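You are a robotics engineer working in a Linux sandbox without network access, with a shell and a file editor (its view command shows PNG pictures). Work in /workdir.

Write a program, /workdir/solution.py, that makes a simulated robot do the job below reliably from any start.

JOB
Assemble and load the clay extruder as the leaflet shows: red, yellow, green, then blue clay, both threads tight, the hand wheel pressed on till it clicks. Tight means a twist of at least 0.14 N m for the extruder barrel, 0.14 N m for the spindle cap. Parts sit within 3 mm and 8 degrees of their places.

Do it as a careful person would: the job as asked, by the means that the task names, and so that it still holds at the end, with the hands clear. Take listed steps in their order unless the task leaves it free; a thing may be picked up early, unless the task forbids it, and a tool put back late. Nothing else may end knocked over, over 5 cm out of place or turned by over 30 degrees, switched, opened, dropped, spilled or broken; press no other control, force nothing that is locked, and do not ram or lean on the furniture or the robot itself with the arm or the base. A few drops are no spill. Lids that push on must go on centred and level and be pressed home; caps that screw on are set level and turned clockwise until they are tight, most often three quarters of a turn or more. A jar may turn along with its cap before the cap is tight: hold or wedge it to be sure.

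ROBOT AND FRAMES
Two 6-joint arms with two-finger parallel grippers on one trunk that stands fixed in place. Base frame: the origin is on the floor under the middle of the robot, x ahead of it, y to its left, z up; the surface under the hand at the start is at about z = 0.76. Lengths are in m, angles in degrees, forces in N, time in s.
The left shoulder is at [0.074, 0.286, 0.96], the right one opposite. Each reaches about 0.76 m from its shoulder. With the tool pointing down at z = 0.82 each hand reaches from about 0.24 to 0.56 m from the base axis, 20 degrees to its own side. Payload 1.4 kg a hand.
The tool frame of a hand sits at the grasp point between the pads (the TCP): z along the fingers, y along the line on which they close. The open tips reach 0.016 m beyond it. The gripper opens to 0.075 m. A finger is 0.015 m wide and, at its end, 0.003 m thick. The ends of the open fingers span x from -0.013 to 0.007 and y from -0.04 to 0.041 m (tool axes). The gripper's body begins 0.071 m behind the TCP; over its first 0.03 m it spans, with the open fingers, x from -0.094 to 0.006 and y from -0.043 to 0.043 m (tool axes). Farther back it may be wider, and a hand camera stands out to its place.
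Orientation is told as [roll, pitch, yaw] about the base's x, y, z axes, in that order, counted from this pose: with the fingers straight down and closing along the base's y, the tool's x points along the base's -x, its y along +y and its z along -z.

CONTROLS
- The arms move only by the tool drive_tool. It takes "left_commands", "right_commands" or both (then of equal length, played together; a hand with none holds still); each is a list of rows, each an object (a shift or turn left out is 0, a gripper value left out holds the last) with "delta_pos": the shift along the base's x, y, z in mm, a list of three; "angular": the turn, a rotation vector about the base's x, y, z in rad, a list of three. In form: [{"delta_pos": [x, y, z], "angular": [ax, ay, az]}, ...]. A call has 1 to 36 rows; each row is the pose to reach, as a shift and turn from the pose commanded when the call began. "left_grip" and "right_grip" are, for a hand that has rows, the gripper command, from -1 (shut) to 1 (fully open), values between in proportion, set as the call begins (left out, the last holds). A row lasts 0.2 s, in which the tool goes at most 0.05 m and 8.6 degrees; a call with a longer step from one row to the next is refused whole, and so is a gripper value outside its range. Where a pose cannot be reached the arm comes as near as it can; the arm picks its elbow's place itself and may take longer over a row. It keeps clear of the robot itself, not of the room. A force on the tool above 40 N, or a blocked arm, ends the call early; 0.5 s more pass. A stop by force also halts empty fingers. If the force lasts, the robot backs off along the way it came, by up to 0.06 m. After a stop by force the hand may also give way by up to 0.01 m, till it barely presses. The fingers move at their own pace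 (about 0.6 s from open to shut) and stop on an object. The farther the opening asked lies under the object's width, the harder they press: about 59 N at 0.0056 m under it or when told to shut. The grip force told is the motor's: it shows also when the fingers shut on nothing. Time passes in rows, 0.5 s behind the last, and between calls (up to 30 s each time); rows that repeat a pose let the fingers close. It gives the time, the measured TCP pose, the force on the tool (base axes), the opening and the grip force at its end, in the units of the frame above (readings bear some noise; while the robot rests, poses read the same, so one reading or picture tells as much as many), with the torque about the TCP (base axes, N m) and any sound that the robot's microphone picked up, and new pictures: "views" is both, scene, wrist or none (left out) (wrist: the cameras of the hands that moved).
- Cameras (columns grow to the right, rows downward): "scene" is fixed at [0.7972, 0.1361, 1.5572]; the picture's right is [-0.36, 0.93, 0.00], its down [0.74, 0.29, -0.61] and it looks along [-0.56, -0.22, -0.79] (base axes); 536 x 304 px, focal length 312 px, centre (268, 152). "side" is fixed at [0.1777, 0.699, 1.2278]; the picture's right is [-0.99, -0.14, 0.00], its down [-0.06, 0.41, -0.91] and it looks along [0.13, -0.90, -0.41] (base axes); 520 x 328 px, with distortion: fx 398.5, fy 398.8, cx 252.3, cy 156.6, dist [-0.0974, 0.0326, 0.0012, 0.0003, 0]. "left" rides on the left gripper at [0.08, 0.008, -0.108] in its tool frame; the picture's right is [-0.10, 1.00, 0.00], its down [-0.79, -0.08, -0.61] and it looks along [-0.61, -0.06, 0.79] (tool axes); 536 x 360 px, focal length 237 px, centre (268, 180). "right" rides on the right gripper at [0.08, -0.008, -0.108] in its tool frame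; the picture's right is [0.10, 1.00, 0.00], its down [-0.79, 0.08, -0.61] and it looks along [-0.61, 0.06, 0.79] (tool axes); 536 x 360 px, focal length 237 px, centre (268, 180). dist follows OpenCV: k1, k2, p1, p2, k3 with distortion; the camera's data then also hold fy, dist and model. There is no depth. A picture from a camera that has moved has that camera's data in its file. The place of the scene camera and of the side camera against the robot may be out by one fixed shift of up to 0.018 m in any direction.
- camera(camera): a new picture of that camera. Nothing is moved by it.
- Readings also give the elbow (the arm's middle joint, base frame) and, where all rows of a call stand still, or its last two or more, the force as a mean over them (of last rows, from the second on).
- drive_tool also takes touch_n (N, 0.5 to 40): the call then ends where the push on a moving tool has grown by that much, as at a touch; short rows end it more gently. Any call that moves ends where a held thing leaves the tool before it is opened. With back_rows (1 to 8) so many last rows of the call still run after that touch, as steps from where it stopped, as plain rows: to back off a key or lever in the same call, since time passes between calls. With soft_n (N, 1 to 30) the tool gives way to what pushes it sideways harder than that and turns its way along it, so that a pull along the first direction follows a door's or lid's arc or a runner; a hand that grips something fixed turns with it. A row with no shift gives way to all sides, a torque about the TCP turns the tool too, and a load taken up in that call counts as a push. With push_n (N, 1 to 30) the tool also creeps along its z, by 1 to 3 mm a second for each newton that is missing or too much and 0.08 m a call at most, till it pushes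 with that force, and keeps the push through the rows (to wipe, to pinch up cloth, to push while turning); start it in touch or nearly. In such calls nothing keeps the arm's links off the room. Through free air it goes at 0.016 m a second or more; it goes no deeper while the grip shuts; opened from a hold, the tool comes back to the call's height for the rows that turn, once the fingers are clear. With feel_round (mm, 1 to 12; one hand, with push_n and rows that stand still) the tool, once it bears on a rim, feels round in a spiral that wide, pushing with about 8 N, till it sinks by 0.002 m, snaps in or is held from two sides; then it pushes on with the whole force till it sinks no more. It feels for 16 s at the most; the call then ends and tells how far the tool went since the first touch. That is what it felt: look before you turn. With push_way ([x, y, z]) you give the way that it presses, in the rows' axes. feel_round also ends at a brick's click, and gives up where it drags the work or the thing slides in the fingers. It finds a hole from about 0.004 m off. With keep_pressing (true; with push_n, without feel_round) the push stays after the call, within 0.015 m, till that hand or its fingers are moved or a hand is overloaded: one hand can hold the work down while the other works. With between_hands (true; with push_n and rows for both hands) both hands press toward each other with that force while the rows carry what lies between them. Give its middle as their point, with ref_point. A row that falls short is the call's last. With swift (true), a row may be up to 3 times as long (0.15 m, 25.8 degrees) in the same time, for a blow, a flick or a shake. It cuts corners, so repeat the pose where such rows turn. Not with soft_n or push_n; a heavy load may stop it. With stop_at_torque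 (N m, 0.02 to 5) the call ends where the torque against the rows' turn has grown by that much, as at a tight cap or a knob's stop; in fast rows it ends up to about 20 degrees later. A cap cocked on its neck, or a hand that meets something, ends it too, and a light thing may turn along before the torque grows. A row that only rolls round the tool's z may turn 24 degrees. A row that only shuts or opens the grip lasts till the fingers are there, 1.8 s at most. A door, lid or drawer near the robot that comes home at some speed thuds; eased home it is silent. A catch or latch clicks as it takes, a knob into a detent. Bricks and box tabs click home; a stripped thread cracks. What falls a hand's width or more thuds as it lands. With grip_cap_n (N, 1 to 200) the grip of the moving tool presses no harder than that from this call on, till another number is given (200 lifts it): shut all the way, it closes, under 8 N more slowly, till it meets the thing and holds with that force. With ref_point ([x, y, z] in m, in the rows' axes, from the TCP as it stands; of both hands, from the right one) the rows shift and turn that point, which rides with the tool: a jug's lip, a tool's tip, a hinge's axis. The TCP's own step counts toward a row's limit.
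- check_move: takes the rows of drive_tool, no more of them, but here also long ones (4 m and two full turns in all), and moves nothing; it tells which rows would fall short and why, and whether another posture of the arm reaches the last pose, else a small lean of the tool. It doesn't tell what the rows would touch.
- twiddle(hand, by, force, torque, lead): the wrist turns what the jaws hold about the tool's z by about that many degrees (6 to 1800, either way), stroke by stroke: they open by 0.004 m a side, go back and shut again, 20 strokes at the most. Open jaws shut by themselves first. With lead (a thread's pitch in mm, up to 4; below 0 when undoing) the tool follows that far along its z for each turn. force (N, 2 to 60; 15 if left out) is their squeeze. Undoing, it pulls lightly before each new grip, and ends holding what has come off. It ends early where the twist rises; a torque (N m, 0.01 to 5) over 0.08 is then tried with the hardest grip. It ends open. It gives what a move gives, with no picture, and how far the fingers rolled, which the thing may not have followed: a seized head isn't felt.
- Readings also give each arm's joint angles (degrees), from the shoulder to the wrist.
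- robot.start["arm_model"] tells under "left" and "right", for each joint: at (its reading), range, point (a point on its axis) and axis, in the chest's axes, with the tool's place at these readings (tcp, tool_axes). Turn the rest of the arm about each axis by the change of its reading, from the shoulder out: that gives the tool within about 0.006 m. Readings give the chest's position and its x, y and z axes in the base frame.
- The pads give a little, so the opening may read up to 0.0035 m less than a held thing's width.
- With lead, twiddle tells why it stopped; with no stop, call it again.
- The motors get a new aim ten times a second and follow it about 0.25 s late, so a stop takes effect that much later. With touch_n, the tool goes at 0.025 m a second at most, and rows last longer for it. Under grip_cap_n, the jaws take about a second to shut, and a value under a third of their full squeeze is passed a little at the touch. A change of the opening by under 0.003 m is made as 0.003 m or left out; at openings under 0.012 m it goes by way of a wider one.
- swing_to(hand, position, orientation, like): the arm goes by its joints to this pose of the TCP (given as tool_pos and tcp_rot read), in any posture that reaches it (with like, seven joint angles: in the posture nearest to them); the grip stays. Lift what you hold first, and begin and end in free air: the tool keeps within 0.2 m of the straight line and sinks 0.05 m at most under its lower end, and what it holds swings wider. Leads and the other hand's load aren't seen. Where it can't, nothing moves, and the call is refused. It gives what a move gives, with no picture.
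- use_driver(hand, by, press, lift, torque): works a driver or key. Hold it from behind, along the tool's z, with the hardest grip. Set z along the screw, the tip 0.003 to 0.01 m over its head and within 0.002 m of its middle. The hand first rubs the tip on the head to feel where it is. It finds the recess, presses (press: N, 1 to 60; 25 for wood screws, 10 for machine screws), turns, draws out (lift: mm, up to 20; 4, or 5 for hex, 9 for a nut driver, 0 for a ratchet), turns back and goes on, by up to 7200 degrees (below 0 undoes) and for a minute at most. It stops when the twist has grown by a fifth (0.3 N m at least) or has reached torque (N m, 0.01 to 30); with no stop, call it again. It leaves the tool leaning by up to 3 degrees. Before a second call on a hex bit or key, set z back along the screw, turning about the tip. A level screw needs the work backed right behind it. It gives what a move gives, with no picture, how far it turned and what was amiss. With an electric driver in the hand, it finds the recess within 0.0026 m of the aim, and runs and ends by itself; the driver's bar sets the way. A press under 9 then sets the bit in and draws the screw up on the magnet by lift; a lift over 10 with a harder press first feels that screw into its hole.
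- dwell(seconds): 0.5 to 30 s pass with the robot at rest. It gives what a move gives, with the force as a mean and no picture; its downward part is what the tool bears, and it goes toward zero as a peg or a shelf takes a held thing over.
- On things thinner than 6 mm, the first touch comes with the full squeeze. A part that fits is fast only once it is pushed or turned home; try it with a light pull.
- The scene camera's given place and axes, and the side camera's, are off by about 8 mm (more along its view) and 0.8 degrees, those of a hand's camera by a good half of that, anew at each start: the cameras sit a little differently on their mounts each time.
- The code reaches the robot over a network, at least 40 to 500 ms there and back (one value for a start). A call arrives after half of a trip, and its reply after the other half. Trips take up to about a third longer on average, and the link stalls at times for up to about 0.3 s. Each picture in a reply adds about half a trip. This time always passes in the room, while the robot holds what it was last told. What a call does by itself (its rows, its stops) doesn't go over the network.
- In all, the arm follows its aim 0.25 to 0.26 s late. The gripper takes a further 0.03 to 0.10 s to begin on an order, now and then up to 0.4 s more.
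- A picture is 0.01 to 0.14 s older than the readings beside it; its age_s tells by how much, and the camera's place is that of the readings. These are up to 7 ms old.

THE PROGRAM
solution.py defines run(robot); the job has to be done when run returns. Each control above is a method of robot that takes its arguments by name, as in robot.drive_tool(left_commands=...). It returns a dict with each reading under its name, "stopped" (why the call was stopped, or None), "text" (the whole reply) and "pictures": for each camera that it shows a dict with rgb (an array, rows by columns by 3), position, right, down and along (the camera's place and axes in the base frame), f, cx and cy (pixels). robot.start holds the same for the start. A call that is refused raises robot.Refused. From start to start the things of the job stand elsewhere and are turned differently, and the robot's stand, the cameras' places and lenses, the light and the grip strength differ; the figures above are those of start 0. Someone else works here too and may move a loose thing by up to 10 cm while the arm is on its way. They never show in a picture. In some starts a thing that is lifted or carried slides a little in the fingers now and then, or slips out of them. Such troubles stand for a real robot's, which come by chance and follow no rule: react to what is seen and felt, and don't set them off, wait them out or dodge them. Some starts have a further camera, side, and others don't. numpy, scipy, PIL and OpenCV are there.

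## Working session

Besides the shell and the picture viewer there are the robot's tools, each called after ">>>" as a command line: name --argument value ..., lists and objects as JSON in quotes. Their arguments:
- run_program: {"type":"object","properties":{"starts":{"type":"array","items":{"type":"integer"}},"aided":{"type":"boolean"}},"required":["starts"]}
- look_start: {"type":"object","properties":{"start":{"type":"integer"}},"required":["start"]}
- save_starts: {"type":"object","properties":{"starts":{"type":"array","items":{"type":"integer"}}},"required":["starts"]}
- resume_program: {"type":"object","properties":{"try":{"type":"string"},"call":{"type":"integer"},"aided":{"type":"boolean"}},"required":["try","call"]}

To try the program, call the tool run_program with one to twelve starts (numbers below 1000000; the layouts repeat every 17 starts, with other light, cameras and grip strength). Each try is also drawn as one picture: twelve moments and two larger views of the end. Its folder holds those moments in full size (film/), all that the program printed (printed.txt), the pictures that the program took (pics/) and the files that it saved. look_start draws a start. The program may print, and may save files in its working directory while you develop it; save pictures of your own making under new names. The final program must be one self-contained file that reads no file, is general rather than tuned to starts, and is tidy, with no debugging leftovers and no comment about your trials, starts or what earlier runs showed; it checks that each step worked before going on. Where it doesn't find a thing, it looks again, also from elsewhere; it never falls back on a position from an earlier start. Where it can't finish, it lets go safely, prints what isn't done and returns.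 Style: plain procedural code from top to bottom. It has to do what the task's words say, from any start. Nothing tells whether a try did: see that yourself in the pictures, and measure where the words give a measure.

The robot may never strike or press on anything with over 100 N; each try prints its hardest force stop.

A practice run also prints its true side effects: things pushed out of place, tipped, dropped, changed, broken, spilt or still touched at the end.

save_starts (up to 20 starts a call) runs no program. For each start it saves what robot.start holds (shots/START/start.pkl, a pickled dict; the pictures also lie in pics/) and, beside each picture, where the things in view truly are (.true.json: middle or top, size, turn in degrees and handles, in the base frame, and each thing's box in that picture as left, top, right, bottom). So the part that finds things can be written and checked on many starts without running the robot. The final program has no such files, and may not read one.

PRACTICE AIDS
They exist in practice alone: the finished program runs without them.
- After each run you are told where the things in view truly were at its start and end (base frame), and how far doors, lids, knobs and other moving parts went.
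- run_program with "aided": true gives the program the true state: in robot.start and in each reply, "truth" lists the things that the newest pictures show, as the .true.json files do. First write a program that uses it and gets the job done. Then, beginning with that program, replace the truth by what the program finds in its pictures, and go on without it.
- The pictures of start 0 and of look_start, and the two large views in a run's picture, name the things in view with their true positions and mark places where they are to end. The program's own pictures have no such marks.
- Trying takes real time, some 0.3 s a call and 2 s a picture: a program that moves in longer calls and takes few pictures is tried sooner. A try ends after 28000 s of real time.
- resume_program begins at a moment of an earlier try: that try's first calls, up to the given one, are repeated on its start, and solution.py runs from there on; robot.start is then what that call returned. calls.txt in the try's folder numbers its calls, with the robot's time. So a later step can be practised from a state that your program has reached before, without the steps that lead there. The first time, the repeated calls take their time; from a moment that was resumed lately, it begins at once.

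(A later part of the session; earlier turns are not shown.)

```bash
cd /workdir && cat src/c_move.py src/d_see.py
```

```text
# ---------------------------------------------------------------- keeping clear

SHELF = [box((-150, 168), (-480, 480), (820, 895))]
BOARD = [box((-150, 150), (-300, 300), (-20, 0))]
RACK_BALLS = np.array([[-44, -45, -110, 48], [-44, 45, -110, 48]]) * MM
BODY_BALLS = len(PALM_BALLS) + 5


def hand_balls(openings, held=None):
    """Balls (x, y, z, radius) in the tool frame that cover the palm, the fingers at each opening and what they hold."""
    finger = np.vstack([FINGER_BALLS + [0, opening / 2, 0, 0] for opening in np.atleast_1d(openings)])
    balls = [PALM_BALLS, finger, finger * [1, -1, 1, 1]]
    if held is not None:
        balls.append(np.c_[apply(held.pose, held.shape.balls[:, :3]), held.shape.balls[:, 3]])
    return np.vstack(balls)


def arm_balls(arm, q, balls=None):
    """Centres and radii of the balls round the forearm and the hand, for many sets of joint angles."""
    balls = hand_balls(arm.opening, arm.held) if balls is None else balls
    chain = frames(arm, np.atleast_2d(q))
    hand = balls[:, :3] @ chain[6][:, :3, :3].transpose(0, 2, 1) + chain[6][:, None, :3, 3]
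    elbow, wrist = chain[2][:, None, :3, 3], chain[3][:, None, :3, 3]
    forearm = elbow + (wrist - elbow) * np.linspace(0, 1, 5)[:, None]
    return np.concatenate([forearm, hand], 1), np.r_[np.full(5, 0.05), balls[:, 3]]


def height_over_floor(job, points):
    return np.minimum(distance_to(BOARD, apply(inverse(job.board.pose), points)), points[..., 2] - TABLE_TOP)


def distance_to_thing(thing, points):
    local = apply(inverse(world_pose(thing)), points)
    gaps = norm(local) - 0.09
    close = gaps < 0.08
    gaps[close] = distance_to(thing.shape.solids + thing.shape.glass, local[close])
    return gaps


def gap_between(many, one):
    """The least gap between each of many sets of balls and one other set."""
    squares = (many[0] ** 2).sum(-1)[..., None] + (one[0][0] ** 2).sum(-1) - 2 * many[0] @ one[0][0].T
    return (np.sqrt(np.maximum(squares, 0)) - many[1][:, None] - one[1]).min((1, 2))


def clearance(job, arm, q, balls=None, near=(), skip=(), floor=0.0):
    """The arm's least gap to all else. Its fingers and load may touch what is near, and nothing minds what is skipped."""
    centres, radii = arm_balls(arm, q, balls)
    on_board = apply(inverse(job.board.pose), centres)
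    leaflet = (0.165 - on_board[..., 0]) * 0.85 + on_board[..., 2] * 0.53 + np.maximum(abs(on_board[..., 1]) - 0.33, 0)
    gaps = np.minimum(distance_to(SHELF, centres), leaflet)
    for thing in [job.board] + present(job, (arm.held, *skip)):
        gap = height_over_floor(job, centres) - floor if thing is job.board else distance_to_thing(thing, centres)
        if among(thing, near):
            gap[:, BODY_BALLS:] = 1
        gaps = np.minimum(gaps, gap)
    gaps, other = (gaps - radii).min(1), other_arm(job, arm)
    if not among(other, skip):
        gaps = np.minimum(gaps, gap_between((centres, radii), arm_balls(other, other.q)) - 0.02)
        gaps = np.minimum(gaps, gap_between(arm_balls(arm, q, RACK_BALLS), arm_balls(other, other.q, RACK_BALLS)))
    return gaps


def joint_line(a, b, step=2 * DEG):
    return np.linspace(a, b, 2 + int(abs(b - a).max() / step))


def tool_line(arm, target):
    """Joint readings along a straight move of the true tool from where it is."""
    twist = twist_between(tool_pose(arm), target)
    shares = np.linspace(0, 1, 2 + int(max(norm(twist[:3]) / 0.008, norm(twist[3:]) / (4 * DEG))))
    path, room = joints_for(arm, twisted(tool_pose(arm), shares[:, None] * twist))
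    if room[-1] < -DEG or room.min() < -4 * DEG:
        raise Trouble("out of the %s arm's reach" % arm.name)
    return path


def find_way(job, arm, goal, balls):
    """Stops of a clear way through joint space: straight if it can be, else over one or two others."""
    room = 0.025

    def gaps(q):
        return clearance(job, arm, q, balls, floor=0.025)

    def clear(a, b):
        path = joint_line(a, b, 3 * DEG)
        places = tool_pose(arm, path)[:, :3, 3]
        need = np.min([gap + 0.25 * norm(places - end) for gap, end in ends], 0).clip(max=room)
        return np.all(gaps(path) >= need)

    def cost(*stops):
        return sum(norm((b - a) * [3, 3, 2, 1.2, 1, 0.7]) for a, b in zip(stops, stops[1:]))

    ends = [(gaps(q)[0] - 2 * MM, tool_pose(arm, q)[:3, 3]) for q in (arm.q, goal)]
    if clear(arm.q, goal):
        return [goal]
    mix, spread = job.random.random((600, 1)), job.random.uniform(3, 35, (600, 1)) * DEG
    stops = arm.q + (goal - arm.q) * mix + job.random.normal(size=(600, 6)) * spread
    stops = stops[slack(stops) > 5 * DEG]
    firsts, lasts = [], []
    for stop in sorted(stops[gaps(stops) > room], key=lambda q: cost(arm.q, q, goal)):
        out, home = clear(arm.q, stop), clear(stop, goal)
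        if out and home:
            return [stop, goal]
        firsts += [stop] * int(out)
        lasts += [stop] * int(home)
    for a, b in sorted(((a, b) for a in firsts[:20] for b in lasts[:20]), key=lambda s: cost(arm.q, *s, goal)):
        if clear(a, b):
            return [a, b, goal]
    return None


# ---------------------------------------------------------------- moving

FRICTION = np.array([0.4, 1.8, 1.2, 1.35, 1.05, 1.05]) * DEG
STIFFNESS = np.array([80, 80, 80, 10, 10, 10])
JOINT_PACE = np.array([0.3, 0.3, 0.35, 0.24, 0.24, 0.24])
SHOULDER = np.eye(6)[1]
OPEN = 0.075


def take_reading(job, reading):
    job.reading = reading
    job.clicked |= any(sound in str(reading.get("heard")) for sound in ("snap", "click"))
    for arm in job.arms:
        note_joints(job, arm, ideal_joints(arm, read_pose(reading, arm.name)))
        arm.opening = reading[arm.name + "_gripper_width"]
    return reading


def lost_load(arm):
    return arm.held is not None and arm.opening < arm.held.width - 6 * MM


def drive(job, arm, aims, opening=None, may_stop=False, **options):
    """Send the motors through these joint aims, a row each, or more rows where a step is too long."""
    joints = [arm.aim]
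    for aim in np.clip(aims, Q_LOW - Q_SPARE, Q_HIGH + Q_SPARE):
        for count in range(1, 40):
            steps = np.linspace(joints[-1], aim, count + 1)
            tools = frames(arm, steps, False)[6]
            turns = turn_vector(tools[1:, :3, :3] @ tools[:-1, :3, :3].transpose(0, 2, 1))
            if norm(np.diff(tools[:, :3, 3], axis=0)).max() < 0.048 and norm(turns).max() < 8.3 * DEG:
                break
        joints += list(steps[1:])
    if opening is not None:
        options[arm.name + "_grip"] = float(np.clip(2 * opening / OPEN - 1, -1, 1))
    tools = frames(arm, np.array(joints), False)[6]
    for first in range(0, len(tools) - 1, 36):
        twists = [twist_between(tools[first], tool) for tool in tools[first + 1:first + 37]]
        rows = [{"delta_pos": (twist[:3] / MM).tolist(), "angular": twist[3:].tolist()} for twist in twists]
        reading = take_reading(job, job.robot.drive_tool(**{arm.name + "_commands": rows}, **options))
        stop = reading["stopped"] or next((reading[key] for key in reading if "out of reach" in key), None)
        arm.aim, arm.adrift = (arm.q + arm.sag, True) if stop else (joints[first + len(rows)], arm.adrift)
        if lost_load(arm):
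            raise Trouble("the %s slipped out of the fingers" % arm.held.name)
        if stop and not may_stop:
            raise Trouble("the %s arm was stopped: %s" % (arm.name, stop))
    return reading


def reset_aim(job, arm):
    """After a stop the commanded pose is not known exactly; a swing on the spot sets it anew."""
    arm.aim = np.clip(arm.q + arm.sag, Q_LOW, Q_HIGH)
    tool = frames(arm, arm.aim, False)[6]
    angles = Rotation.from_matrix(tool[:3, :3] @ DOWN).as_euler("xyz", degrees=True)
    take_reading(job, job.robot.swing_to(hand=arm.name, position=tool[:3, 3].tolist(), orientation=angles.tolist(),
                                         like=list(job.reading[arm.name + "_joint angles"])))
    arm.adrift = False


def paced(arm, path, speed):
    """The path cut into rows of about speed (m a row) that start and end gently."""
    tools = tool_pose(arm, path)
    turns = turn_vector(tools[1:, :3, :3] @ tools[:-1, :3, :3].transpose(0, 2, 1))
    steps = np.maximum(norm(np.diff(tools[:, :3, 3], axis=0)), 0.3 * norm(turns))
    marks = np.r_[0, np.cumsum(np.maximum(steps, (abs(np.diff(path, axis=0)) * JOINT_PACE).max(1)) + 1e-9)]
    shares = np.ones(int(np.ceil(marks[-1] / speed + 0.7)))
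    shares[[0, -1]] = 0.6, 0.35
    wanted = np.r_[0, np.cumsum(shares)] / shares.sum() * marks[-1]
    return np.array([np.interp(wanted, marks, column) for column in path.T]).T


def last_directions(rows):
    """For each row, the way in which each joint has last been turning."""
    ways = [np.zeros(6)]
    for step in np.diff(rows, axis=0):
        ways.append(np.where(abs(step) > 0.03 * DEG, np.sign(step), ways[-1]))
    return np.array(ways[1:])


def follow(job, arm, path, speed, free=True, **options):
    """Follow a path, leading each joint by its friction, and rest at its end. Free moves teach friction and sag."""
    rows = paced(arm, np.vstack([arm.q, path[1:]]), speed)
    ways = last_directions(rows)
    aims = rows[1:] + arm.sag + ways * arm.drag
    reading = drive(job, arm, [*aims, aims[-1], aims[-1], rows[-1] + arm.sag], **options)
    if free:
        miss = np.clip(rows[-1] - arm.q, -1.5 * DEG, 1.5 * DEG) * (abs(rows[-1] - rows[0]) > DEG)
        arm.sag = arm.sag + 0.5 * miss
        arm.drag = np.clip(arm.drag + 0.2 * ways[-1] * miss, 0.5 * FRICTION, 1.8 * FRICTION)
    return reading


def bearing_down(arm, q, point, force):
    """How far the aims must lie past these joint angles to press down at this point of the hand."""
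    torques = -force * jacobian(arm, apply(tool_pose(arm, q), point), q)[2]
    return torques / STIFFNESS


def rest_joints(arm):
    return np.array([22 * SIDE[arm.name], -4, 14, -20, 0, 0]) * DEG


def back_off(job, arm, balls=None):
    """Draw the hand away from what is near it, by the straight way that grazes least."""
    def room(q):
        return clearance(job, arm, q, balls, floor=0.02)

    if room(arm.q)[0] > 0.016:
        return
    back = -tool_pose(arm)[:3, 2]
    ways = unit(np.vstack([EZ, back, level(back), EZ + back, EZ + back + job.random.normal(size=(20, 3))]))
    motion = jacobian(arm, place_of(arm)) * np.array([1, 1, 1, 0.1, 0.1, 0.1])[:, None]
    steps = ways @ np.linalg.pinv(np.vstack([motion, 0.02 * np.eye(6)]))[:, :3].T
    lengths = np.arange(0, 0.15, 0.008)
    paths = arm.q + lengths[:, None] * np.vstack([steps, -SHOULDER / norm(motion[:3, 1])])[:, None]
    paths = np.clip(paths, np.minimum(Q_LOW, arm.q), np.maximum(Q_HIGH, arm.q))
    gaps = clearance(job, arm, paths.reshape(-1, 6)).reshape(len(paths), -1)
    grazing = np.cumsum(np.maximum(np.minimum(0.012 + 0.1 * lengths, 0.02) - gaps, 0) ** 2, 1)
    merits = np.minimum(room(paths.reshape(-1, 6)).reshape(gaps.shape), 0.03) - 0.03 * lengths
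    merits -= 40 * (grazing - grazing.min(0))
    way, end = np.unravel_index(merits.argmax(), merits.shape)
    note("back off", arm.name, way, lengths[end] / MM, gaps[way, :end + 1].min() / MM, gaps[way, end] / MM)
    if end:
        follow(job, arm, paths[way, :end + 1], 0.02, free=False)


def travel(job, arm, goal, opening=None, may_ask=True):
    """Go to these joint angles round whatever is in the way; the other arm makes room if it has to."""
    other = other_arm(job, arm)
    balls = hand_balls(arm.opening if opening is None else np.linspace(arm.opening, opening, 3), arm.held)
    back_off(job, arm, balls)
    crowded = clearance(job, arm, goal)[0] < min(0.02, clearance(job, arm, goal, skip=[other])[0] - MM)
    stops = None if crowded else find_way(job, arm, goal, balls)
    if stops is None and may_ask:
        park(job, other, False)
        stops = find_way(job, arm, goal, balls)
    if stops is None:
        raise Trouble("no clear way for the %s arm" % arm.name)
    if arm.adrift:
        reset_aim(job, arm)
    path = np.vstack([joint_line(a, b) for a, b in zip([arm.q] + stops, stops)])
    options = {} if opening is None else dict(opening=opening, grip_cap_n=200)
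    follow(job, arm, path, 0.04 if arm.held is None else 0.035, **options)
    if norm(place_of(arm) - tool_pose(arm, goal)[:3, 3]) > 0.035:
        arm.adrift = True
        raise Trouble("the %s arm did not get where it was sent" % arm.name)


def park(job, arm, may_ask=True):
    if abs(arm.q - rest_joints(arm)).max() > 8 * DEG:
        travel(job, arm, rest_joints(arm), may_ask=may_ask)


def slide(job, arm, target, speed=0.012, **options):
    """Move the true tool straight to the target."""
    return follow(job, arm, tool_line(arm, target), speed, **options)


def set_grip(job, arm, opening, force=200, rows=1):
    """Open or shut the fingers while the joints rest."""
    return drive(job, arm, [arm.q + arm.sag] * rows, opening, grip_cap_n=force)


def nudge(job, arm, point, shift, way=EZ):
    """Shift a point on the hand a little, across the given way, by a short pulse of the lightest joints that serve."""
    across = (np.eye(3) - np.outer(way, EZ) / way[2])[:2]
    motion = jacobian(arm, point)[:3]
    outward = unit(level(point - arm.base))[:2] @ across @ motion
    joints = [0, 3 if abs(outward[3]) > 0.1 else 2, 4]
    rows = np.vstack([across @ motion[:, joints], 0.08 * motion[2:, joints], np.diag([0.2, 0.015, 0.015])])
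    steps = np.zeros(6)
    steps[joints] = np.linalg.lstsq(rows, np.r_[across @ shift, np.zeros(4)], rcond=None)[0]
    steps = np.clip(steps, -1.2 * DEG, 1.2 * DEG) * (abs(steps) > 0.06 * DEG)
    before, centre = arm.q, arm.q + arm.sag
    drive(job, arm, [centre + np.sign(steps) * arm.kick + 2.2 * steps, centre + steps])
    short = np.sign(steps) * (steps - (arm.q - before))
    arm.kick = np.clip(arm.kick + np.clip(1.2 * short, -0.5 * DEG, 0.5 * DEG), 0.5 * FRICTION, 3 * FRICTION)
# ---------------------------------------------------------------- pictures

TO_FEATURES = np.array([[0.3, 0.55, 0.15], [2.0, -2.0, 0], [0, -2.0, 2.0]], np.float32)
CHANNELS = {"mat": (0.15, 1, 1), "red": (0.3, 1, 1), "yellow": (0.3, 1, 1), "green": (0.3, 1, 1), "blue": (0.3, 1, 1),
            "die": (0.5, 1, 1)}
PIXEL_NOISE, PIXEL_BIAS = 1.0, np.array([0.2, 0.2, 0.6])
NEAR, FAR = (4, 3, 2, 2), (9, 7, 5, 4, 3, 2, 2)


def new_view(job, arm, picture):
    """A hand camera's picture as brightness and two colour differences, with the camera's likely pose."""
    note_joints(job, arm, ideal_joints(arm, camera_pose(picture) @ inverse(arm.mount)), 0.3 * DEG)
    rgb = np.asarray(picture["rgb"], np.float32)
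    view = Bag(arm=arm, rgb=rgb, image=cv2.GaussianBlur(rgb, (0, 0), 0.6) @ TO_FEATURES.T, f=picture["f"],
               centre=np.array([picture["cx"], picture["cy"]]), camera=world_pose(arm.camera))
    mask = np.zeros(rgb.shape[:2], np.uint8)
    fingers = FINGER_PIECES + EY * arm.opening / 2
    palm = [(x, y, z) for x in (-0.094, 0.007) for y in (-0.05, 0.05) for z in (-0.062, -0.09)]
    for corners in [*fingers, *(fingers * [1, -1, 1]), palm]:
        pixels = project(view, corners, arm.camera.pose)
        cv2.fillConvexPoly(mask, cv2.convexHull(np.round(pixels).astype(np.int32)), 1)
    view.free = cv2.dilate(mask, np.ones((7, 7), np.uint8)) == 0
    return view


def take_view(job, arm):
    return new_view(job, arm, job.robot.camera(camera=arm.name)["pictures"][arm.name])


def project(view, points, camera=None):
    local = apply(inverse(view.camera if camera is None else camera), points)
    return local[..., :2] / np.maximum(local[..., 2:], 1e-3) * view.f + view.centre


def ray(view, pixels):
    pixels = (np.asarray(pixels, float) - view.centre) / view.f
    return unit(np.concatenate([pixels, np.ones(pixels.shape[:-1] + (1,))], -1) @ view.camera[:3, :3].T)


def on_level(view, pixels, z):
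    rays = ray(view, pixels)
    return view.camera[:3, 3] + rays * (z - view.camera[2, 3]) / np.minimum(rays[..., 2:], -1e-3)


def in_frame(view, pixels, border=4):
    return ((pixels > border) & (pixels < np.array(view.free.shape[::-1]) - border - 1)).all(-1)


def sight_share(job, eye, points, skip=(), margin=1.5 * MM):
    """How much of the way from the eye to each point is not barred by the robot and the known things."""
    shares = free_share(SHELF, eye, points, margin)
    for thing in present(job, skip) + [arm for arm in job.arms if not among(arm, skip)]:
        back = inverse(world_pose(thing))
        solids = hand_solids(thing.opening) if is_arm(thing) else thing.shape.solids
        shares = np.minimum(shares, free_share(solids, apply(back, eye), apply(back, points), margin))
    return shares


def hidden(job, eye, points, skip=(), margin=1.5 * MM):
    return sight_share(job, eye, points, skip, margin) < 1


def shape_edges(thing, matrix, eye):
    """The edges that the thing would show to the eye if it stood alone at this pose."""
    eye = apply(inverse(matrix), eye)
    if is_arm(thing):
        return placed(matrix, finger_edges(thing.opening))
    if thing.shape is MAT:
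        return placed(matrix, square_edge(*MAT_HALF, 0, 70))
    edges = stand_edges(eye) if thing.shape is STAND else np.vstack([turned_edges(o, eye) for o in thing.shape.outlines])
    return placed(matrix, edges[free_share(thing.shape.solids, eye, edges[:, :3], -0.6 * MM) == 1])


def edge_pixels(view, edges, camera):
    """Where edges lie in the picture, and their normals there."""
    pixels = project(view, edges[:, :3], camera)
    tangents = unit(project(view, edges[:, :3] + 1e-4 * edges[:, 3:], camera) - pixels)
    return pixels, tangents[:, ::-1] * [1, -1]


def find_edges(view, pixels, normals, reach, channels):
    """For each pixel, how far along its normal the likeliest edge lies, and how strong that is."""
    if not len(pixels):
        return np.zeros(0), np.zeros(0)
    steps = np.arange(-reach - 1, reach + 1.1, 0.5)
    profile = 0
    for aside in (-1, 0, 1):
        grid = (pixels + aside * normals[:, ::-1] * [1, -1])[:, None] + steps[:, None] * normals[:, None]
        profile = profile + cv2.remap(view.image, grid.astype(np.float32), None, cv2.INTER_LINEAR,
                                      borderMode=cv2.BORDER_REPLICATE) / 3
    slope = norm((profile[:, 2:] - profile[:, :-2]) * channels)
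    peaks = (slope[:, 1:-1] >= slope[:, :-2]) & (slope[:, 1:-1] > slope[:, 2:])
    merit = peaks * np.sqrt(slope[:, 1:-1]) * np.exp(-0.5 * (steps[2:-2] / (0.7 * reach)) ** 2)
    best, rows = merit.argmax(1) + 1, np.arange(len(pixels))
    a, b, c = slope[rows, best - 1], slope[rows, best], slope[rows, best + 1]
    offsets = steps[best + 1] + 0.5 * np.clip(0.5 * (a - c) / np.minimum(a - 2 * b + c, -1e-6), -1, 1)
    return offsets, b * (merit.max(1) > 0)


def seen_edges(job, view, thing, matrix, camera):
    edges = shape_edges(thing, matrix, camera[:3, 3])
    edges = edges[in_frame(view, project(view, edges[:, :3], camera))]
    hand, back = [view.arm, view.arm.held], world_pose(thing) @ inverse(matrix)
    covered = hidden(job, apply(back, camera[:3, 3]), apply(back, edges[:, :3]), [thing] + hand)
    others = [one for one in job.things + job.arms if one is thing or not among(one, hand)]
    return edges[~covered & ~hidden(job, view.camera[:3, 3], apply(view.camera @ inverse(camera), edges[:, :3]), others)]


def match_edges(view, edges, camera, reach, channels):
    """Match edges to the picture. A shift d of point i moves it pull[i] @ d pixels toward its match;
    all matches may share a small bias in place and size."""
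    pixels, normals = edge_pixels(view, edges, camera)
    depth = (edges[:, :3] - camera[:3, 3]) @ camera[:3, 2]
    offsets, strength = find_edges(view, pixels, normals, reach, channels)
    pull = np.c_[normals * view.f, -(normals * (pixels - view.centre)).sum(1)] / depth[:, None] @ camera[:3, :3].T
    weights = np.clip((strength - 1.5) / 6, 0, 1)
    hits = (weights * np.exp(-0.5 * (offsets / 0.8) ** 2)).sum()
    spread = pixels - pixels.sum(0) / max(len(pixels), 1)
    swell = (normals * spread).sum(1) / np.sqrt((spread ** 2).sum() / max(len(pixels), 1) + 1)
    return Bag(points=edges[:, :3], pull=pull, offsets=offsets, weights=weights, hits=hits, support=hits / (len(edges) + 3),
               bias=np.c_[normals, swell] * PIXEL_BIAS)


def new_fit(job, view, things):
    """The poses of the camera and the things, and the ways in which they may be off, each scaled to 1."""
    bodies = [view.arm.camera] + list(things)
    poses = [world_pose(body) for body in bodies]
    rows = np.vstack([sensitivity(job, body, matrix[:3, 3]) for body, matrix in zip(bodies, poses)])
    root = np.linalg.cholesky(rows @ job.cov @ rows.T + np.eye(len(rows)) * 1e-10)
    return Bag(things=things, start=poses, root=root, gain=np.linalg.solve(root, rows @ job.cov).T)


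def refine(job, view, fit, reaches, guess=None):
    """Move the camera and the things, as far as their doubt allows, till their edges meet the picture's."""
    guess = np.zeros(len(fit.root)) if guess is None else guess
    for reach in (*reaches, None):
        camera, *poses = [twisted(m, twist) for m, twist in zip(fit.start, (fit.root @ guess).reshape(-1, 6))]
        matches = [match_edges(view, seen_edges(job, view, thing, matrix, camera), camera, reach or 2,
                               CHANNELS.get(thing.name, (1, 1, 1))) for thing, matrix in zip(fit.things, poses)]
        if reach is None:
            hits, count = sum(m.hits for m in matches), sum(len(m.points) for m in matches)
            return Bag(gain=fit.gain, guess=guess, cov=np.linalg.inv(information)[:len(guess), :len(guess)], camera=camera, poses=poses,
                       matches=matches, hits=hits, support=hits / (count + 3))
        rows = np.vstack([np.c_[m.pull, np.cross(m.points - matrix[:3, 3], m.pull)] @ fit.root[6 * i + 6:6 * i + 12]
                          - np.c_[m.pull, np.cross(m.points - camera[:3, 3], m.pull)] @ fit.root[:6]
                          for i, (m, matrix) in enumerate(zip(matches, poses))])
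        offsets, weights = np.concatenate([m.offsets for m in matches]), np.concatenate([m.weights for m in matches])
        rows = np.hstack([rows, block_diag(*[m.bias for m in matches])])
        step = np.zeros(rows.shape[1])
        for scale in np.geomspace(max(reach / 2, 0.5), max(reach / 5, 0.5), 5):
            trust = weights / (1 + ((offsets - rows @ step) / scale) ** 2) ** 1.5 / PIXEL_NOISE ** 2
            information = rows.T @ (rows * trust[:, None]) + np.eye(len(step))
            step = np.linalg.solve(information, rows.T @ (trust * offsets) - np.r_[guess, np.zeros(3 * len(matches))])
        guess = guess + step[:len(guess)]


def accept(job, view, fit):
    correct(job, fit.gain @ fit.guess)
    job.cov = job.cov - fit.gain @ (np.eye(len(fit.cov)) - fit.cov) @ fit.gain.T
    view.camera = world_pose(view.arm.camera)


def edge_maps(view, channels, free=True):
    """How much each pixel looks like an edge, for eight directions of the edge's normal."""
    image = cv2.GaussianBlur(view.image * np.float32(channels), (0, 0), 0.6)
    across, down = (cv2.Sobel(image, cv2.CV_32F, *order, scale=1 / 8) for order in ((1, 0), (0, 1)))
    aa, ad, dd = (across * across).sum(-1), (across * down).sum(-1), (down * down).sum(-1)
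    maps = []
    for angle in np.arange(8) * np.pi / 8:
        c, s = float(np.cos(angle)), float(np.sin(angle))
        along = np.sqrt(np.maximum(c * c * aa + 2 * c * s * ad + s * s * dd, 0))
        strength = np.maximum(along - np.sqrt(np.maximum(aa + dd - along * along, 0)) - 1, 0)
        maps.append(strength / (strength + 4) * (view.free | (not free)))
    return np.array(maps)


def softened(maps, blur):
    """Edge maps that draw from farther off, with clutter damped and a blank border."""
    maps = [cv2.GaussianBlur(layer, (0, 0), blur) - 0.8 * cv2.GaussianBlur(layer, (0, 0), 3 * blur) for layer in maps]
    return np.pad(maps, ((0, 0), (1, 1), (1, 1)))


def edge_merit(maps, pixels, normals):
    bins = np.round(bearing(normals) * 8 / np.pi).astype(int) % 8
    index = np.clip(np.round(pixels).astype(int) + 1, 0, np.array(maps.shape[:0:-1]) - 1)
    return maps[bins, index[..., 1], index[..., 0]].sum(-1)


def search(job, view, fit, blurs):
    """Fit from far off: sift many guesses by their edges, then refine the best few."""
    camera, size = fit.start[0], len(fit.root)
    maps = [edge_maps(view, CHANNELS.get(thing.name, (1, 1, 1)), not is_arm(thing)) for thing in fit.things]
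    edges = [shape_edges(thing, matrix, camera[:3, 3]) for thing, matrix in zip(fit.things, fit.start[1:])]
    edges = [rows[in_frame(view, project(view, rows[:, :3], camera), -40)] for rows in edges]
    edges = [rows[::1 + len(rows) // 90] for rows in edges]
    guesses = job.random.normal(size=(3000, size)) * 1.2
    for stage, blur in enumerate(blurs):
        twists, merit = (guesses @ fit.root.T).reshape(len(guesses), -1, 6), 0
        axes = turn(twists[:, 0, 3:]) @ camera[:3, :3]
        for i, (layers, rows, matrix) in enumerate(zip(maps, edges, fit.start[1:]), 1):
            points = (rows[:, :3] - matrix[:3, 3]) @ turn(-twists[:, i, 3:])
            local = (points + (matrix[:3, 3] + twists[:, i, :3] - camera[:3, 3] - twists[:, 0, :3])[:, None]) @ axes
            pixels = local[..., :2] / np.maximum(local[..., 2:], 1e-3) * view.f + view.centre
            merit = merit + edge_merit(softened(layers, blur), pixels, edge_pixels(view, rows, camera)[1])
        best = guesses[np.argsort(-merit)[:50]]
        guesses = np.repeat(best, 30, 0) + job.random.normal(size=(1500, size)) * 0.35 * 0.67 ** stage
    fits = [refine(job, view, fit, FAR[2:] if blurs[0] > 4 else NEAR, guess) for guess in (*best[:16:4], None)]
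    return max(fits, key=lambda one: one.support + 0.002 * (one.hits - 0.5 * one.guess @ one.guess))
```

```bash
cd /workdir && cat src/e_look.py src/e_survey.py src/e_t_find.py
```

```text
# ---------------------------------------------------------------- looking

WIDE = (5, 5, 4, 3, 2.5)
SEEN, SURE = 0.45, 0.68


def scenery(job):
    """The things that stay put and so show where a camera is."""
    return [job.board, job.stand] + [part for part in (job.barrel, job.cap) if part.state == "fitted"]


def look(job, arm, parts=(), view=None, least=SEEN):
    """Fit the scenery and these parts to a new picture. The view tells which things showed where they should."""
    view = take_view(job, arm) if view is None else view
    things = scenery(job) + [part for part in parts if not among(part, scenery(job))]
    view.support = {}
    for _ in range(2):
        start = new_fit(job, view, things)
        fit = refine(job, view, start, FAR)
        if min(m.support for m in fit.matches if len(m.points) > 15 or m is fit.matches[-1]) < 0.65:
            fit = search(job, view, start, WIDE)
        view.support.update({thing.name: m.support for thing, m in zip(things, fit.matches)})
        kept = [thing for thing, m in zip(things, fit.matches) if m.support > least or len(m.points) < 8]
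        if len(kept) in (0, len(things)):
            break
        things = kept
    view.good = fit.support > least
    if view.good:
        accept(job, view, fit)
    return view


def shows(view, thing):
    return view.good and view.support[thing.name] > SEEN


def shows_stand(job, view):
    return any(shows(view, thing) for thing in scenery(job)[1:])


def viewpoints(job, arm, point, near, far, count=1500):
    """Clear postures in which the arm's camera has the point in its picture."""
    spread = job.random.uniform
    rotations = tool_rotation(bearing(point - arm.base) + spread(-85, 85, count) * DEG, spread(-35, 85, count) * DEG)
    sights = unit(np.c_[spread(-0.4, 0.4, count), spread(-0.55, 0.05, count), np.ones(count)])
    in_tool = apply(arm.camera.pose, sights * spread(near, far, (count, 1)))
    q, room = joints_for(arm, pose(point - (rotations @ in_tool[..., None])[..., 0], rotations))
    q = q[room > 5 * DEG]
    return q[clearance(job, arm, q, floor=0.025) > 0.025] if len(q) else q


def in_sight(job, arm, q, points, skip=()):
    """Which of the points the arm's camera would see from this posture."""
    now, arm.q = arm.q, q
    camera = world_pose(arm.camera)
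    covered = hidden(job, camera[:3, 3], points, skip, 3 * MM)
    arm.q = now
    local = apply(inverse(camera), points)
    return ~covered & (abs(local[:, :2]) < local[:, 2:] * [1.0, 0.68]).all(1)


def go_and_face(job, arm, points, near, far, merit, skip=()):
    """Bring the camera to where it sees the points and merit(eyes) is high, unless it is well placed already."""
    options = viewpoints(job, arm, points[0], near, far)
    stay = clearance(job, arm, arm.q)[0] > 0.015
    options = np.vstack([arm.q, options])
    merits = merit((tool_pose(arm, options) @ arm.camera.pose)[:, :3, 3]) - 0.04 * norm(options - arm.q)
    merits[0] += 0.15 if stay else -9
    best = np.argsort(-merits)[:40]
    chosen = max(best, key=lambda i: merits[i] + 2 * in_sight(job, arm, options[i], points, skip).mean())
    if chosen:
        travel(job, arm, options[chosen])


def ring_of_points(centre, radius):
    return centre + radius * np.array([heading(angle) for angle in np.arange(6) * np.pi / 3])


def watch_from_side(job, holder, point, anew):
    """Bring the other hand's camera to look at the point across the holder's line of sight; anew: from another place."""
    sight, last = unit(point - place_of(holder.camera)), place_of(other_arm(job, holder).camera)

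    def merit(eyes):
        return (norm(np.cross(unit(eyes - point), sight)) - 3 * norm(eyes - point) - abs(unit(eyes - point)[:, 2] - 0.35)
                + 5 * anew * np.minimum(norm(eyes - last), 0.08))

    points = np.vstack([point, ring_of_points(point + EZ * 0.01, 0.01), ring_of_points(place_of(job.stand) + EZ * 0.046, 0.035)])
    go_and_face(job, other_arm(job, holder), points, 0.13, 0.27, merit, job.parts + [job.stand])
# ---------------------------------------------------------------- surveying the bench

def teal_spots(view):
    """The places on the board of the two largest teal patches in the picture."""
    red, green, blue = view.rgb.transpose(2, 0, 1)
    teal = np.clip((np.minimum(green, blue) - red) / (green + 30), 0, 1) * view.free
    patches = cv2.GaussianBlur(teal, (0, 0), 12) - cv2.GaussianBlur(teal, (0, 0), 30)
    peaks = np.argwhere(patches == cv2.dilate(patches, np.ones((41, 41))))
    spots = on_level(view, peaks[np.argsort(-patches[tuple(peaks.T)]), ::-1], BOARD_TOP + 0.025) - EZ * 0.025
    return spots[norm(spots[:, :2] - [0.45, 0]) < 0.33][:2]


def floor_points(job, step):
    """Points on the board, and on the bench round it, where parts may lie."""
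    x, y = np.meshgrid(np.arange(-0.21, 0.18, step), np.arange(-0.45, 0.45, step))
    return apply(job.board.pose, np.c_[x.ravel(), y.ravel(), 0 * x.ravel()])


def overlook(job, arm, points, wanted):
    """Take a high view of the stand and of as many wanted points as can be. Tells how well each point showed."""
    targets = points[job.random.choice(len(points), 12, p=wanted / wanted.sum())]
    options = np.vstack([viewpoints(job, arm, target, 0.24, 0.42, 150) for target in targets])
    tools = tool_pose(arm, options)
    options = options[(tools[:, 2, 3] > BOARD_TOP + 0.15) & ((tools @ arm.camera.pose)[:, 2, 3] > BOARD_TOP + 0.23)]
    stand = ring_of_points(place_of(job.stand) + EZ * 0.03, 0.06)
    choices = []
    for q in job.random.permutation(options)[:100]:
        rays = (tool_pose(arm, q) @ arm.camera.pose)[:3, 3] - points
        seen = in_sight(job, arm, q, np.vstack([stand, points]), [job.stand])
        sharpness = seen[6:] * np.minimum(0.32 / norm(rays), 1) ** 2 * unit(rays)[:, 2]
        choices.append((sharpness @ wanted * (0.4 + seen[:6].mean()) / (1 + 0.1 * norm(q - arm.q)), q, sharpness))
    if not choices:
        raise Trouble("the %s hand finds no place to look from" % arm.name)
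    _, q, sharpness = max(choices, key=lambda choice: choice[0])
    travel(job, arm, q, None if arm.held else 0.004)
    return sharpness


def find_board(job):
    """Find the stand by its colour, then the board and the stand by their edges."""
    for attempt in range(10):
        arm = job.arms[attempt % 2]
        points = floor_points(job, 0.04)
        overlook(job, arm, points, np.exp(-norm(points - place_of(job.stand)) / 0.1))
        view = take_view(job, arm)
        for spot in teal_spots(view):
            put(job, job.board, "loose", None, pose(spot - STAND_ON_BOARD), [0.025, 0.025, 0], [0, 0, 3 * DEG])
            put(job, job.stand, "loose", job.board, pose(spot), np.array([1, 1, 0]) * (2 + attempt ** 2) * MM, [0, 0, DEG + attempt * DEG])
            fit = search(job, view, new_fit(job, view, scenery(job)), WIDE)
            note("board", arm.name, spot, [m.support for m in fit.matches])
            if min(match.support for match in fit.matches) > SURE:
                doubt(job, job.board, [0.2, 0.2, 0])
                start = new_fit(job, view, scenery(job))
                twists = [twist_between(a, b) for a, b in zip(start.start, [fit.camera] + fit.poses)]
                return accept(job, view, refine(job, view, start, NEAR, np.linalg.solve(start.root, np.concatenate(twists))))
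    raise Trouble("the board and the stand are nowhere to be seen")


def find_stand(job):
    """Find the stand anew on the known board."""
    for attempt in range(6):
        arm = job.arms[attempt % 2]
        points = floor_points(job, 0.04)
        overlook(job, arm, points, np.exp(-norm(points - place_of(job.stand)) / 0.1))
        view = look(job, arm, least=SURE)
        if view.good and view.support["stand"] > SURE:
            return
        before = world_pose(job.stand)
        for spot in teal_spots(view):
            for yaw in np.array([0, 30, -30, 60, -60, 90]) * DEG:
                put(job, job.stand, "loose", job.board, pose(spot, turn(yaw * EZ) @ before[:3, :3]), [0.015, 0.015, 0], [0, 0, 12 * DEG])
                fit = search(job, view, new_fit(job, view, [job.board, job.stand]), WIDE)
                if fit.matches[1].support > SURE:
                    return accept(job, view, fit)
        put(job, job.stand, "loose", job.board, before, [3 * MM, 3 * MM, 0], [0, 0, 3 * DEG])
    raise Trouble("the stand is nowhere to be seen")


def survey(job):
    """Pictures from both hands that show each place on the bench from several sides."""
    points = floor_points(job, 0.03)
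    wanted, views = np.ones(len(points)), []
    for arm in job.arms:
        park(job, other_arm(job, arm))
        for _ in range(5):
            sharpness = overlook(job, arm, points, wanted)
            view = look(job, arm, least=SURE)
            if view.good:
                wanted *= 1 - 0.7 * sharpness
                views.append(keep_view(job, view))
    return views


def new_job(robot):
    """Begin with what the fingers in each hand's picture tell of its camera, and a guess at the board."""
    job = Bag(robot=robot, random=np.random.default_rng(0), cov=np.zeros((0, 0)), things=[], views=[], clicked=False,
              reading=robot.start)
    job.arms = [new_arm(job, robot.start, hand) for hand in HANDS]
    job.board = new_thing(job, "mat", MAT, pose((0.42, 0, BOARD_TOP)))
    job.stand = new_thing(job, "stand", STAND, pose(STAND_ON_BOARD), job.board)
    new_parts(job)
    for arm in job.arms:
        view = new_view(job, arm, robot.start["pictures"][arm.name])
        accept(job, view, search(job, view, new_fit(job, view, [arm]), (4, 3, 2)))
    return job
# ---------------------------------------------------------------- finding the parts

HUES = {"red": (358, 16, 0.4), "yellow": (55, 11, 0.5), "green": (138, 17, 0.35), "blue": (223, 13, 0.35),
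        "cap": (176, 14, 0.33), "die": (47, 13, 0.52)}
SOUGHT_FIRST = ("red", "green", "blue", "cap", "wheel", "barrel", "yellow", "die", "piston")


def floor_under(job, points):
    """The height of the bench, the board or the stand at these places."""
    on_board, on_stand = (abs(apply(inverse(world_pose(thing)), points)) for thing in (job.board, job.stand))
    inside = [(local[..., 0] < x) & (local[..., 1] < y)
              for local, x, y in ((on_stand, 0.0245, 0.0456), (on_stand, 0.05, 0.06), (on_board, 0.148, 0.298))]
    return np.select(inside, [BOARD_TOP + BRIDGE_TOP, BOARD_TOP + 0.0115, BOARD_TOP], TABLE_TOP)


def dropped(job, shape, places, yaws, tilts):
    """Hearts and axes of a shape let down over these places till it touches, its axis tilted toward the heading yaw."""
    c, s = np.cos(yaws), np.sin(yaws)
    axes = np.c_[c * np.sin(tilts), s * np.sin(tilts), np.cos(tilts)]
    aside = np.c_[-s, c, 0 * c]
    rings = np.array([(r * np.cos(a), r * np.sin(a), z - shape.heart) for r, z in shape.rims for a in np.arange(8) * np.pi / 4])
    points = rings @ np.stack([np.cross(aside, axes), aside, axes], 1) + level(places)[:, None]
    return level(places) + EZ * (floor_under(job, points) - points[..., 2]).max(1)[:, None], axes


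def settled(job, shape, places, yaws, tilts):
    """The tilts to which the shape would topple from these."""
    def height(tilts):
        hearts, axes = dropped(job, shape, places, yaws, tilts)
        return hearts[:, 2] - axes[:, 2] * shape.heart / 2

    lowest = height(tilts)
    for step in np.array([14, 8, 4, 2, 1]) * DEG:
        for way in (step, -step):
            heights = height(tilts + way)
            tilts, lowest = tilts + way * (heights < lowest), np.minimum(heights, lowest)
    return tilts


def keep_view(job, view):
    """Ready a fitted view for seeking parts: its place over the board, how far it sees, and where it shows the bench."""
    rows, columns = np.indices(view.free.shape)
    pixels, eye = np.stack([columns, rows], -1), view.camera[:3, 3]
    loose = [part for part in job.parts if part.state == "loose"]
    ends = eye + ray(view, pixels[::4, ::4].reshape(-1, 2))
    view.depth = sight_share(job, eye, ends, loose, 3 * MM).reshape(rows[::4, ::4].shape) * view.free[::4, ::4]
    view.bench = view.free & (apply(inverse(job.board.pose), on_level(view, pixels, TABLE_TOP))[..., 0] < 0.2)
    view.hsv = cv2.cvtColor(cv2.GaussianBlur(view.rgb, (0, 0), 0.6), cv2.COLOR_RGB2HSV)
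    view.brightness = np.median(view.hsv[view.bench if view.bench.any() else view.free, 2])
    view.on_board = inverse(job.board.pose) @ view.camera
    return view


def hue_map(view, name, least=None):
    """How much each pixel has this part's hue, and at least its usual saturation or the given one."""
    middle, spread, usual = HUES[name]
    hue, saturation, _ = cv2.split(view.hsv)
    return np.exp(-(wrapped((hue - middle) * DEG) / (spread * DEG)) ** 4) * np.clip((saturation - (least or usual)) / 0.15 + 0.5, 0, 1)


def colour_maps(view, part):
    """How much each pixel looks like the part, and like the hole or seal in it or else like the bench round it."""
    _, saturation, value = cv2.split(view.hsv)
    contrast = value / view.brightness
    if part.name in HUES:
        colour = hue_map(view, part.name) * (np.clip((contrast - 0.7) / 0.4, 0, 1) if part.name == "yellow" else 1)
    else:
        contrast = (0.9 - contrast) / 0.2 if part.name == "wheel" else (contrast - 1.05) / 0.25
        colour = np.clip((0.4 - saturation) / 0.15, 0, 1) * np.clip(contrast, 0, 1)
    if part.name in ("die", "piston"):
        closed = cv2.morphologyEx(value, cv2.MORPH_CLOSE, np.ones((13, 13) if part.name == "die" else (7, 7)))
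        return colour * view.bench, np.clip((closed - value) / (closed + 5) / 0.4, 0, 1)
    return colour * view.bench, 1 - colour


def spread_over(rows, count):
    return rows[np.linspace(0, len(rows) - 1, count).round().astype(int)]


def look_table(part):
    """For each elevation of an eye on the part's +x side, about its heart: 48 of its edges, 24 points that have its
    colour and 8 that are dark."""
    table, shape = [], part.shape
    for elevation in np.arange(-90, 91, 6) * DEG:
        eye = 0.25 * np.array([np.cos(elevation) + 1e-3, 0, np.sin(elevation)])
        rows = [spread_over(shape_edges(part, np.eye(4), eye), 48)]
        for rings, count in ((shape.paint, 24), (shape.dark, 8)):
            points = np.vstack([ring_edge(*ring) for ring in rings * MM])
            points = points[free_share(shape.solids, eye, points[:, :3], -0.6 * MM) == 1]
            rows.append(spread_over(points, count) if len(points) else np.tile([0, 0.05, 0, 0, 0, 0], (count, 1)))
        table.append(np.vstack(rows) - np.r_[EZ * shape.heart, 0, 0, 0])
    return np.array(table, np.float32)


def sampled(image, blur, pixels):
    return cv2.remap(cv2.GaussianBlur(image, (0, 0), 0.6 * blur), pixels, None, cv2.INTER_LINEAR)


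def likeness(view, camera, table, blur, hearts, axes):
    """How well the outlines and colours of a part at each of these poses match the view; its well lit top counts most."""
    sight = unit(camera[:3, 3] - hearts)
    rise = (sight * axes).sum(1)
    front = unit(sight - rise[:, None] * axes)
    to_room = np.stack([front, np.cross(axes, front), axes], 1).astype(np.float32)
    to_camera = to_room @ np.float32(camera[:3, :3])
    rows = table[np.round(np.arcsin(rise.clip(-1, 1)) / (6 * DEG)).astype(int) + 15]
    points = rows[..., :3] @ to_camera + apply(inverse(camera), hearts)[:, None].astype(np.float32)
    flat, tangents = points[..., :2] / points[..., 2:], rows[:, :48, 3:] @ to_camera
    normals = (tangents[..., :2] - flat[:, :48] * tangents[..., 2:])[..., ::-1] * np.float32([1, -1])
    pixels = (flat * view.f + view.centre).astype(np.float32)
    outline = edge_merit(softened(view.edges, blur), pixels[:, :48], normals) / 48 * (blur + 0.8)
    lit = np.clip(0.3 + (rows[:, 48:72, :3] @ to_room[..., 2:])[..., 0] / 0.009, 0.05, 1)
    colour = np.average(sampled(view.colours, blur, pixels[:, 48:72]), 1, lit)
    return (outline + 0.05) * (0.15 + colour) * (0.3 + 0.7 * sampled(view.shades, blur, pixels[:, 72:]).mean(1))


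def pose_merits(job, views, part, hearts, axes=None, table=None, blur=1.0):
    """How well the views bear out the part at each pose or, without axes, its colour at each place."""
    total, weights = np.zeros(len(hearts)), np.full(len(hearts), 0.3)
    for view in views:
        camera = job.board.pose @ view.on_board
        pixels, distance = project(view, hearts, camera), norm(hearts - camera[:3, 3])
        seen = np.flatnonzero(in_frame(view, pixels, 8))
        columns, rows = pixels[seen].round().astype(int).T
        unbarred = view.depth[rows // 4, columns // 4] > distance[seen] - 0.01
        seen = seen[unbarred]
        weight = np.minimum(0.25 / distance[seen], 1.5) ** 2
        weights[seen] += weight
        if axes is None:
            spots = cv2.GaussianBlur(view.colours, (0, 0), 3) - cv2.GaussianBlur(view.colours, (0, 0), 12 if part.plug else 24)
            total[seen] += weight * np.maximum(spots[rows, columns][unbarred], 0)
        elif len(seen):
            total[seen] += weight * likeness(view, camera, table, blur, hearts[seen], axes[seen])
    return total / weights


def vacant(job, part, hearts):
    """Which of these places are not taken by the boss or by another part."""
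    free = norm(level(hearts - place_of(job.stand))) > 0.022
    for thing in present(job, [part, job.stand]):
        gaps = norm(hearts[:, None] - apply(world_pose(thing), thing.shape.balls[:, :3])) - thing.shape.balls[:, 3]
        free &= gaps.min(1) > 4 * MM
    return free


def ready(views, part):
    """Work out the views' edges and colours for this part, and give its look table."""
    for view in views:
        view.edges = edge_maps(view, CHANNELS.get(part.name, (1, 1, 1))) * view.bench
        view.colours, view.shades = colour_maps(view, part)
    return look_table(part)


def seek(job, views, part, places):
    """The resting pose round these places that the views bear out best, and its merit."""
    table, random, shape = ready(views, part), job.random, part.shape
    hearts = level(places) + EZ * (floor_under(job, places) + shape.rims[:, 0].max() * (1.8 if part.screws else 1.1))[:, None]
    chances = pose_merits(job, views, part, hearts) ** 3 * vacant(job, part, hearts) + 1e-9
    count = 20000 if part.screws else 8000
    places = places[random.choice(len(places), count, p=chances / chances.sum())] + random.normal(size=(count, 3)) * 2 * MM
    yaws = random.uniform(0, 2 * np.pi, count)
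    tilts = np.where(random.random(count) < (0.9 if part.screws else 0.3), part.rest_tilts[0], random.choice(7, count) * 30 * DEG)
    for stage, blur in enumerate((2.5, 2, 1.5, 1.2, 1, 0.8, 0.8)):
        tilts = settled(job, shape, places, yaws, tilts) if stage else tilts
        hearts, axes = dropped(job, shape, places, yaws, tilts)
        merits = pose_merits(job, views, part, hearts, axes, table, blur) * vacant(job, part, hearts)
        order = np.argsort(-merits)[:3000]
        cells = np.c_[hearts / 0.012, axes * 1.5][order] / 0.75 ** stage
        best = order[np.sort(np.unique(cells.round(), axis=0, return_index=True)[1])][:int(100 * 0.65 ** stage)]
        kin = best[np.arange(1500) % len(best)]
        steps = random.normal(size=(1500, 5)) * 0.7 ** stage * (np.arange(1500) >= len(best))[:, None]
        places, yaws, tilts = hearts[kin] + steps[:, :3] * 3 * MM, yaws[kin] + steps[:, 3] * 4 * MM / shape.half, tilts[kin] + steps[:, 4] * 0.1
    return along_axis(hearts[best[0]] - axes[best[0]] * shape.heart, axes[best[0]]), merits[best[0]]


def come_close(job, place, views):
    """Bring the nearer hand's camera close to the place, to see it from another side than in these views."""
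    arm = min(job.arms, key=lambda one: norm(one.base - place) + 0.1 * norm(place_of(one) - place))
    sights = [unit(view.camera[:3, 3] - place) for view in views]

    def merit(eyes):
        rays = unit(eyes - place)
        apart = np.min([angle_between(rays, sight) for sight in sights] + [np.ones(len(eyes))], 0)
        return 1.5 * apart - 5 * norm(eyes - place) - 1.5 * abs(rays[:, 2] - 0.8)

    go_and_face(job, arm, np.vstack([place, ring_of_points(place, 0.025)]), 0.13, 0.24, merit, job.parts)
    return arm


def lay(job, part, matrix):
    """Take note of the pose in which the part was found."""
    tilt = 1 if abs(matrix[2, 2]) > 0.999 else 2.5 if part.screws else 5
    put(job, part, "loose", job.board, matrix, np.array([2, 2, 0.8]) * MM, tilt * DEG)


def loose_parts(job):
    return [part for part in (getattr(job, name) for name in SOUGHT_FIRST) if part.state in ("loose", "lost")]


def heart_of(part, matrix=None):
    return apply(world_pose(part) if matrix is None else matrix, EZ * part.shape.heart)


def find_parts(job):
    """Survey the bench and seek all loose parts on it. Where two seem to lie in one place, the likelier keeps it."""
    job.views, places = survey(job), floor_points(job, 0.004)
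    for part in loose_parts(job):
        part.state = "lost"
    finds = [(part, *seek(job, job.views, part, places)) for part in loose_parts(job)]
    for part, matrix, merit in sorted(finds, key=lambda find: -find[2] / find[0].least_merit):
        if not vacant(job, part, heart_of(part, matrix)[None])[0]:
            matrix, merit = seek(job, job.views, part, places)
        note("survey", part.name, merit, matrix[:3, 3] / MM, angle_between(matrix[:3, 2], EZ) / DEG)
        if merit > 0.6 * part.least_merit:
            lay(job, part, matrix)


def locate(job, part):
    """Make sure by close looks how the part and its neighbours lie. Where it is not there, seek it farther off."""
    places = untried = floor_points(job, 0.004)
    for attempt in range(9):
        if part.state == "lost" and (attempt == 0 or attempt % 2):
            find_parts(job)
        if part.state == "lost":
            lay(job, part, seek(job, job.views, part, untried)[0])
        middle, views = (heart_of(part) + place_of(part)) / 2, []
        for _ in range(2):
            views.append(keep_view(job, look(job, come_close(job, middle, views))))
        job.views += views
        for other in loose_parts(job):
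            if other.state == "loose" and norm(place_of(other) - middle) < 0.11:
                distances = norm(level(places - heart_of(other)))
                matrix, merit = seek(job, views, other, np.vstack([places[distances < 0.015]] * 5 + [places[distances < 0.13]]))
                note("close", other.name, merit, (matrix[:3, 3] - place_of(other)) / MM, angle_between(matrix[:3, 2], EZ) / DEG)
                if merit > other.least_merit:
                    lay(job, other, matrix)
                elif other is part:
                    part.state, untried = "lost", untried[norm(level(untried - heart_of(part))) > 0.03]
        if part.state == "loose" and norm(place_of(part) - middle) < 0.05:
            return
    raise Trouble("the %s is nowhere to be seen" % part.name)
```

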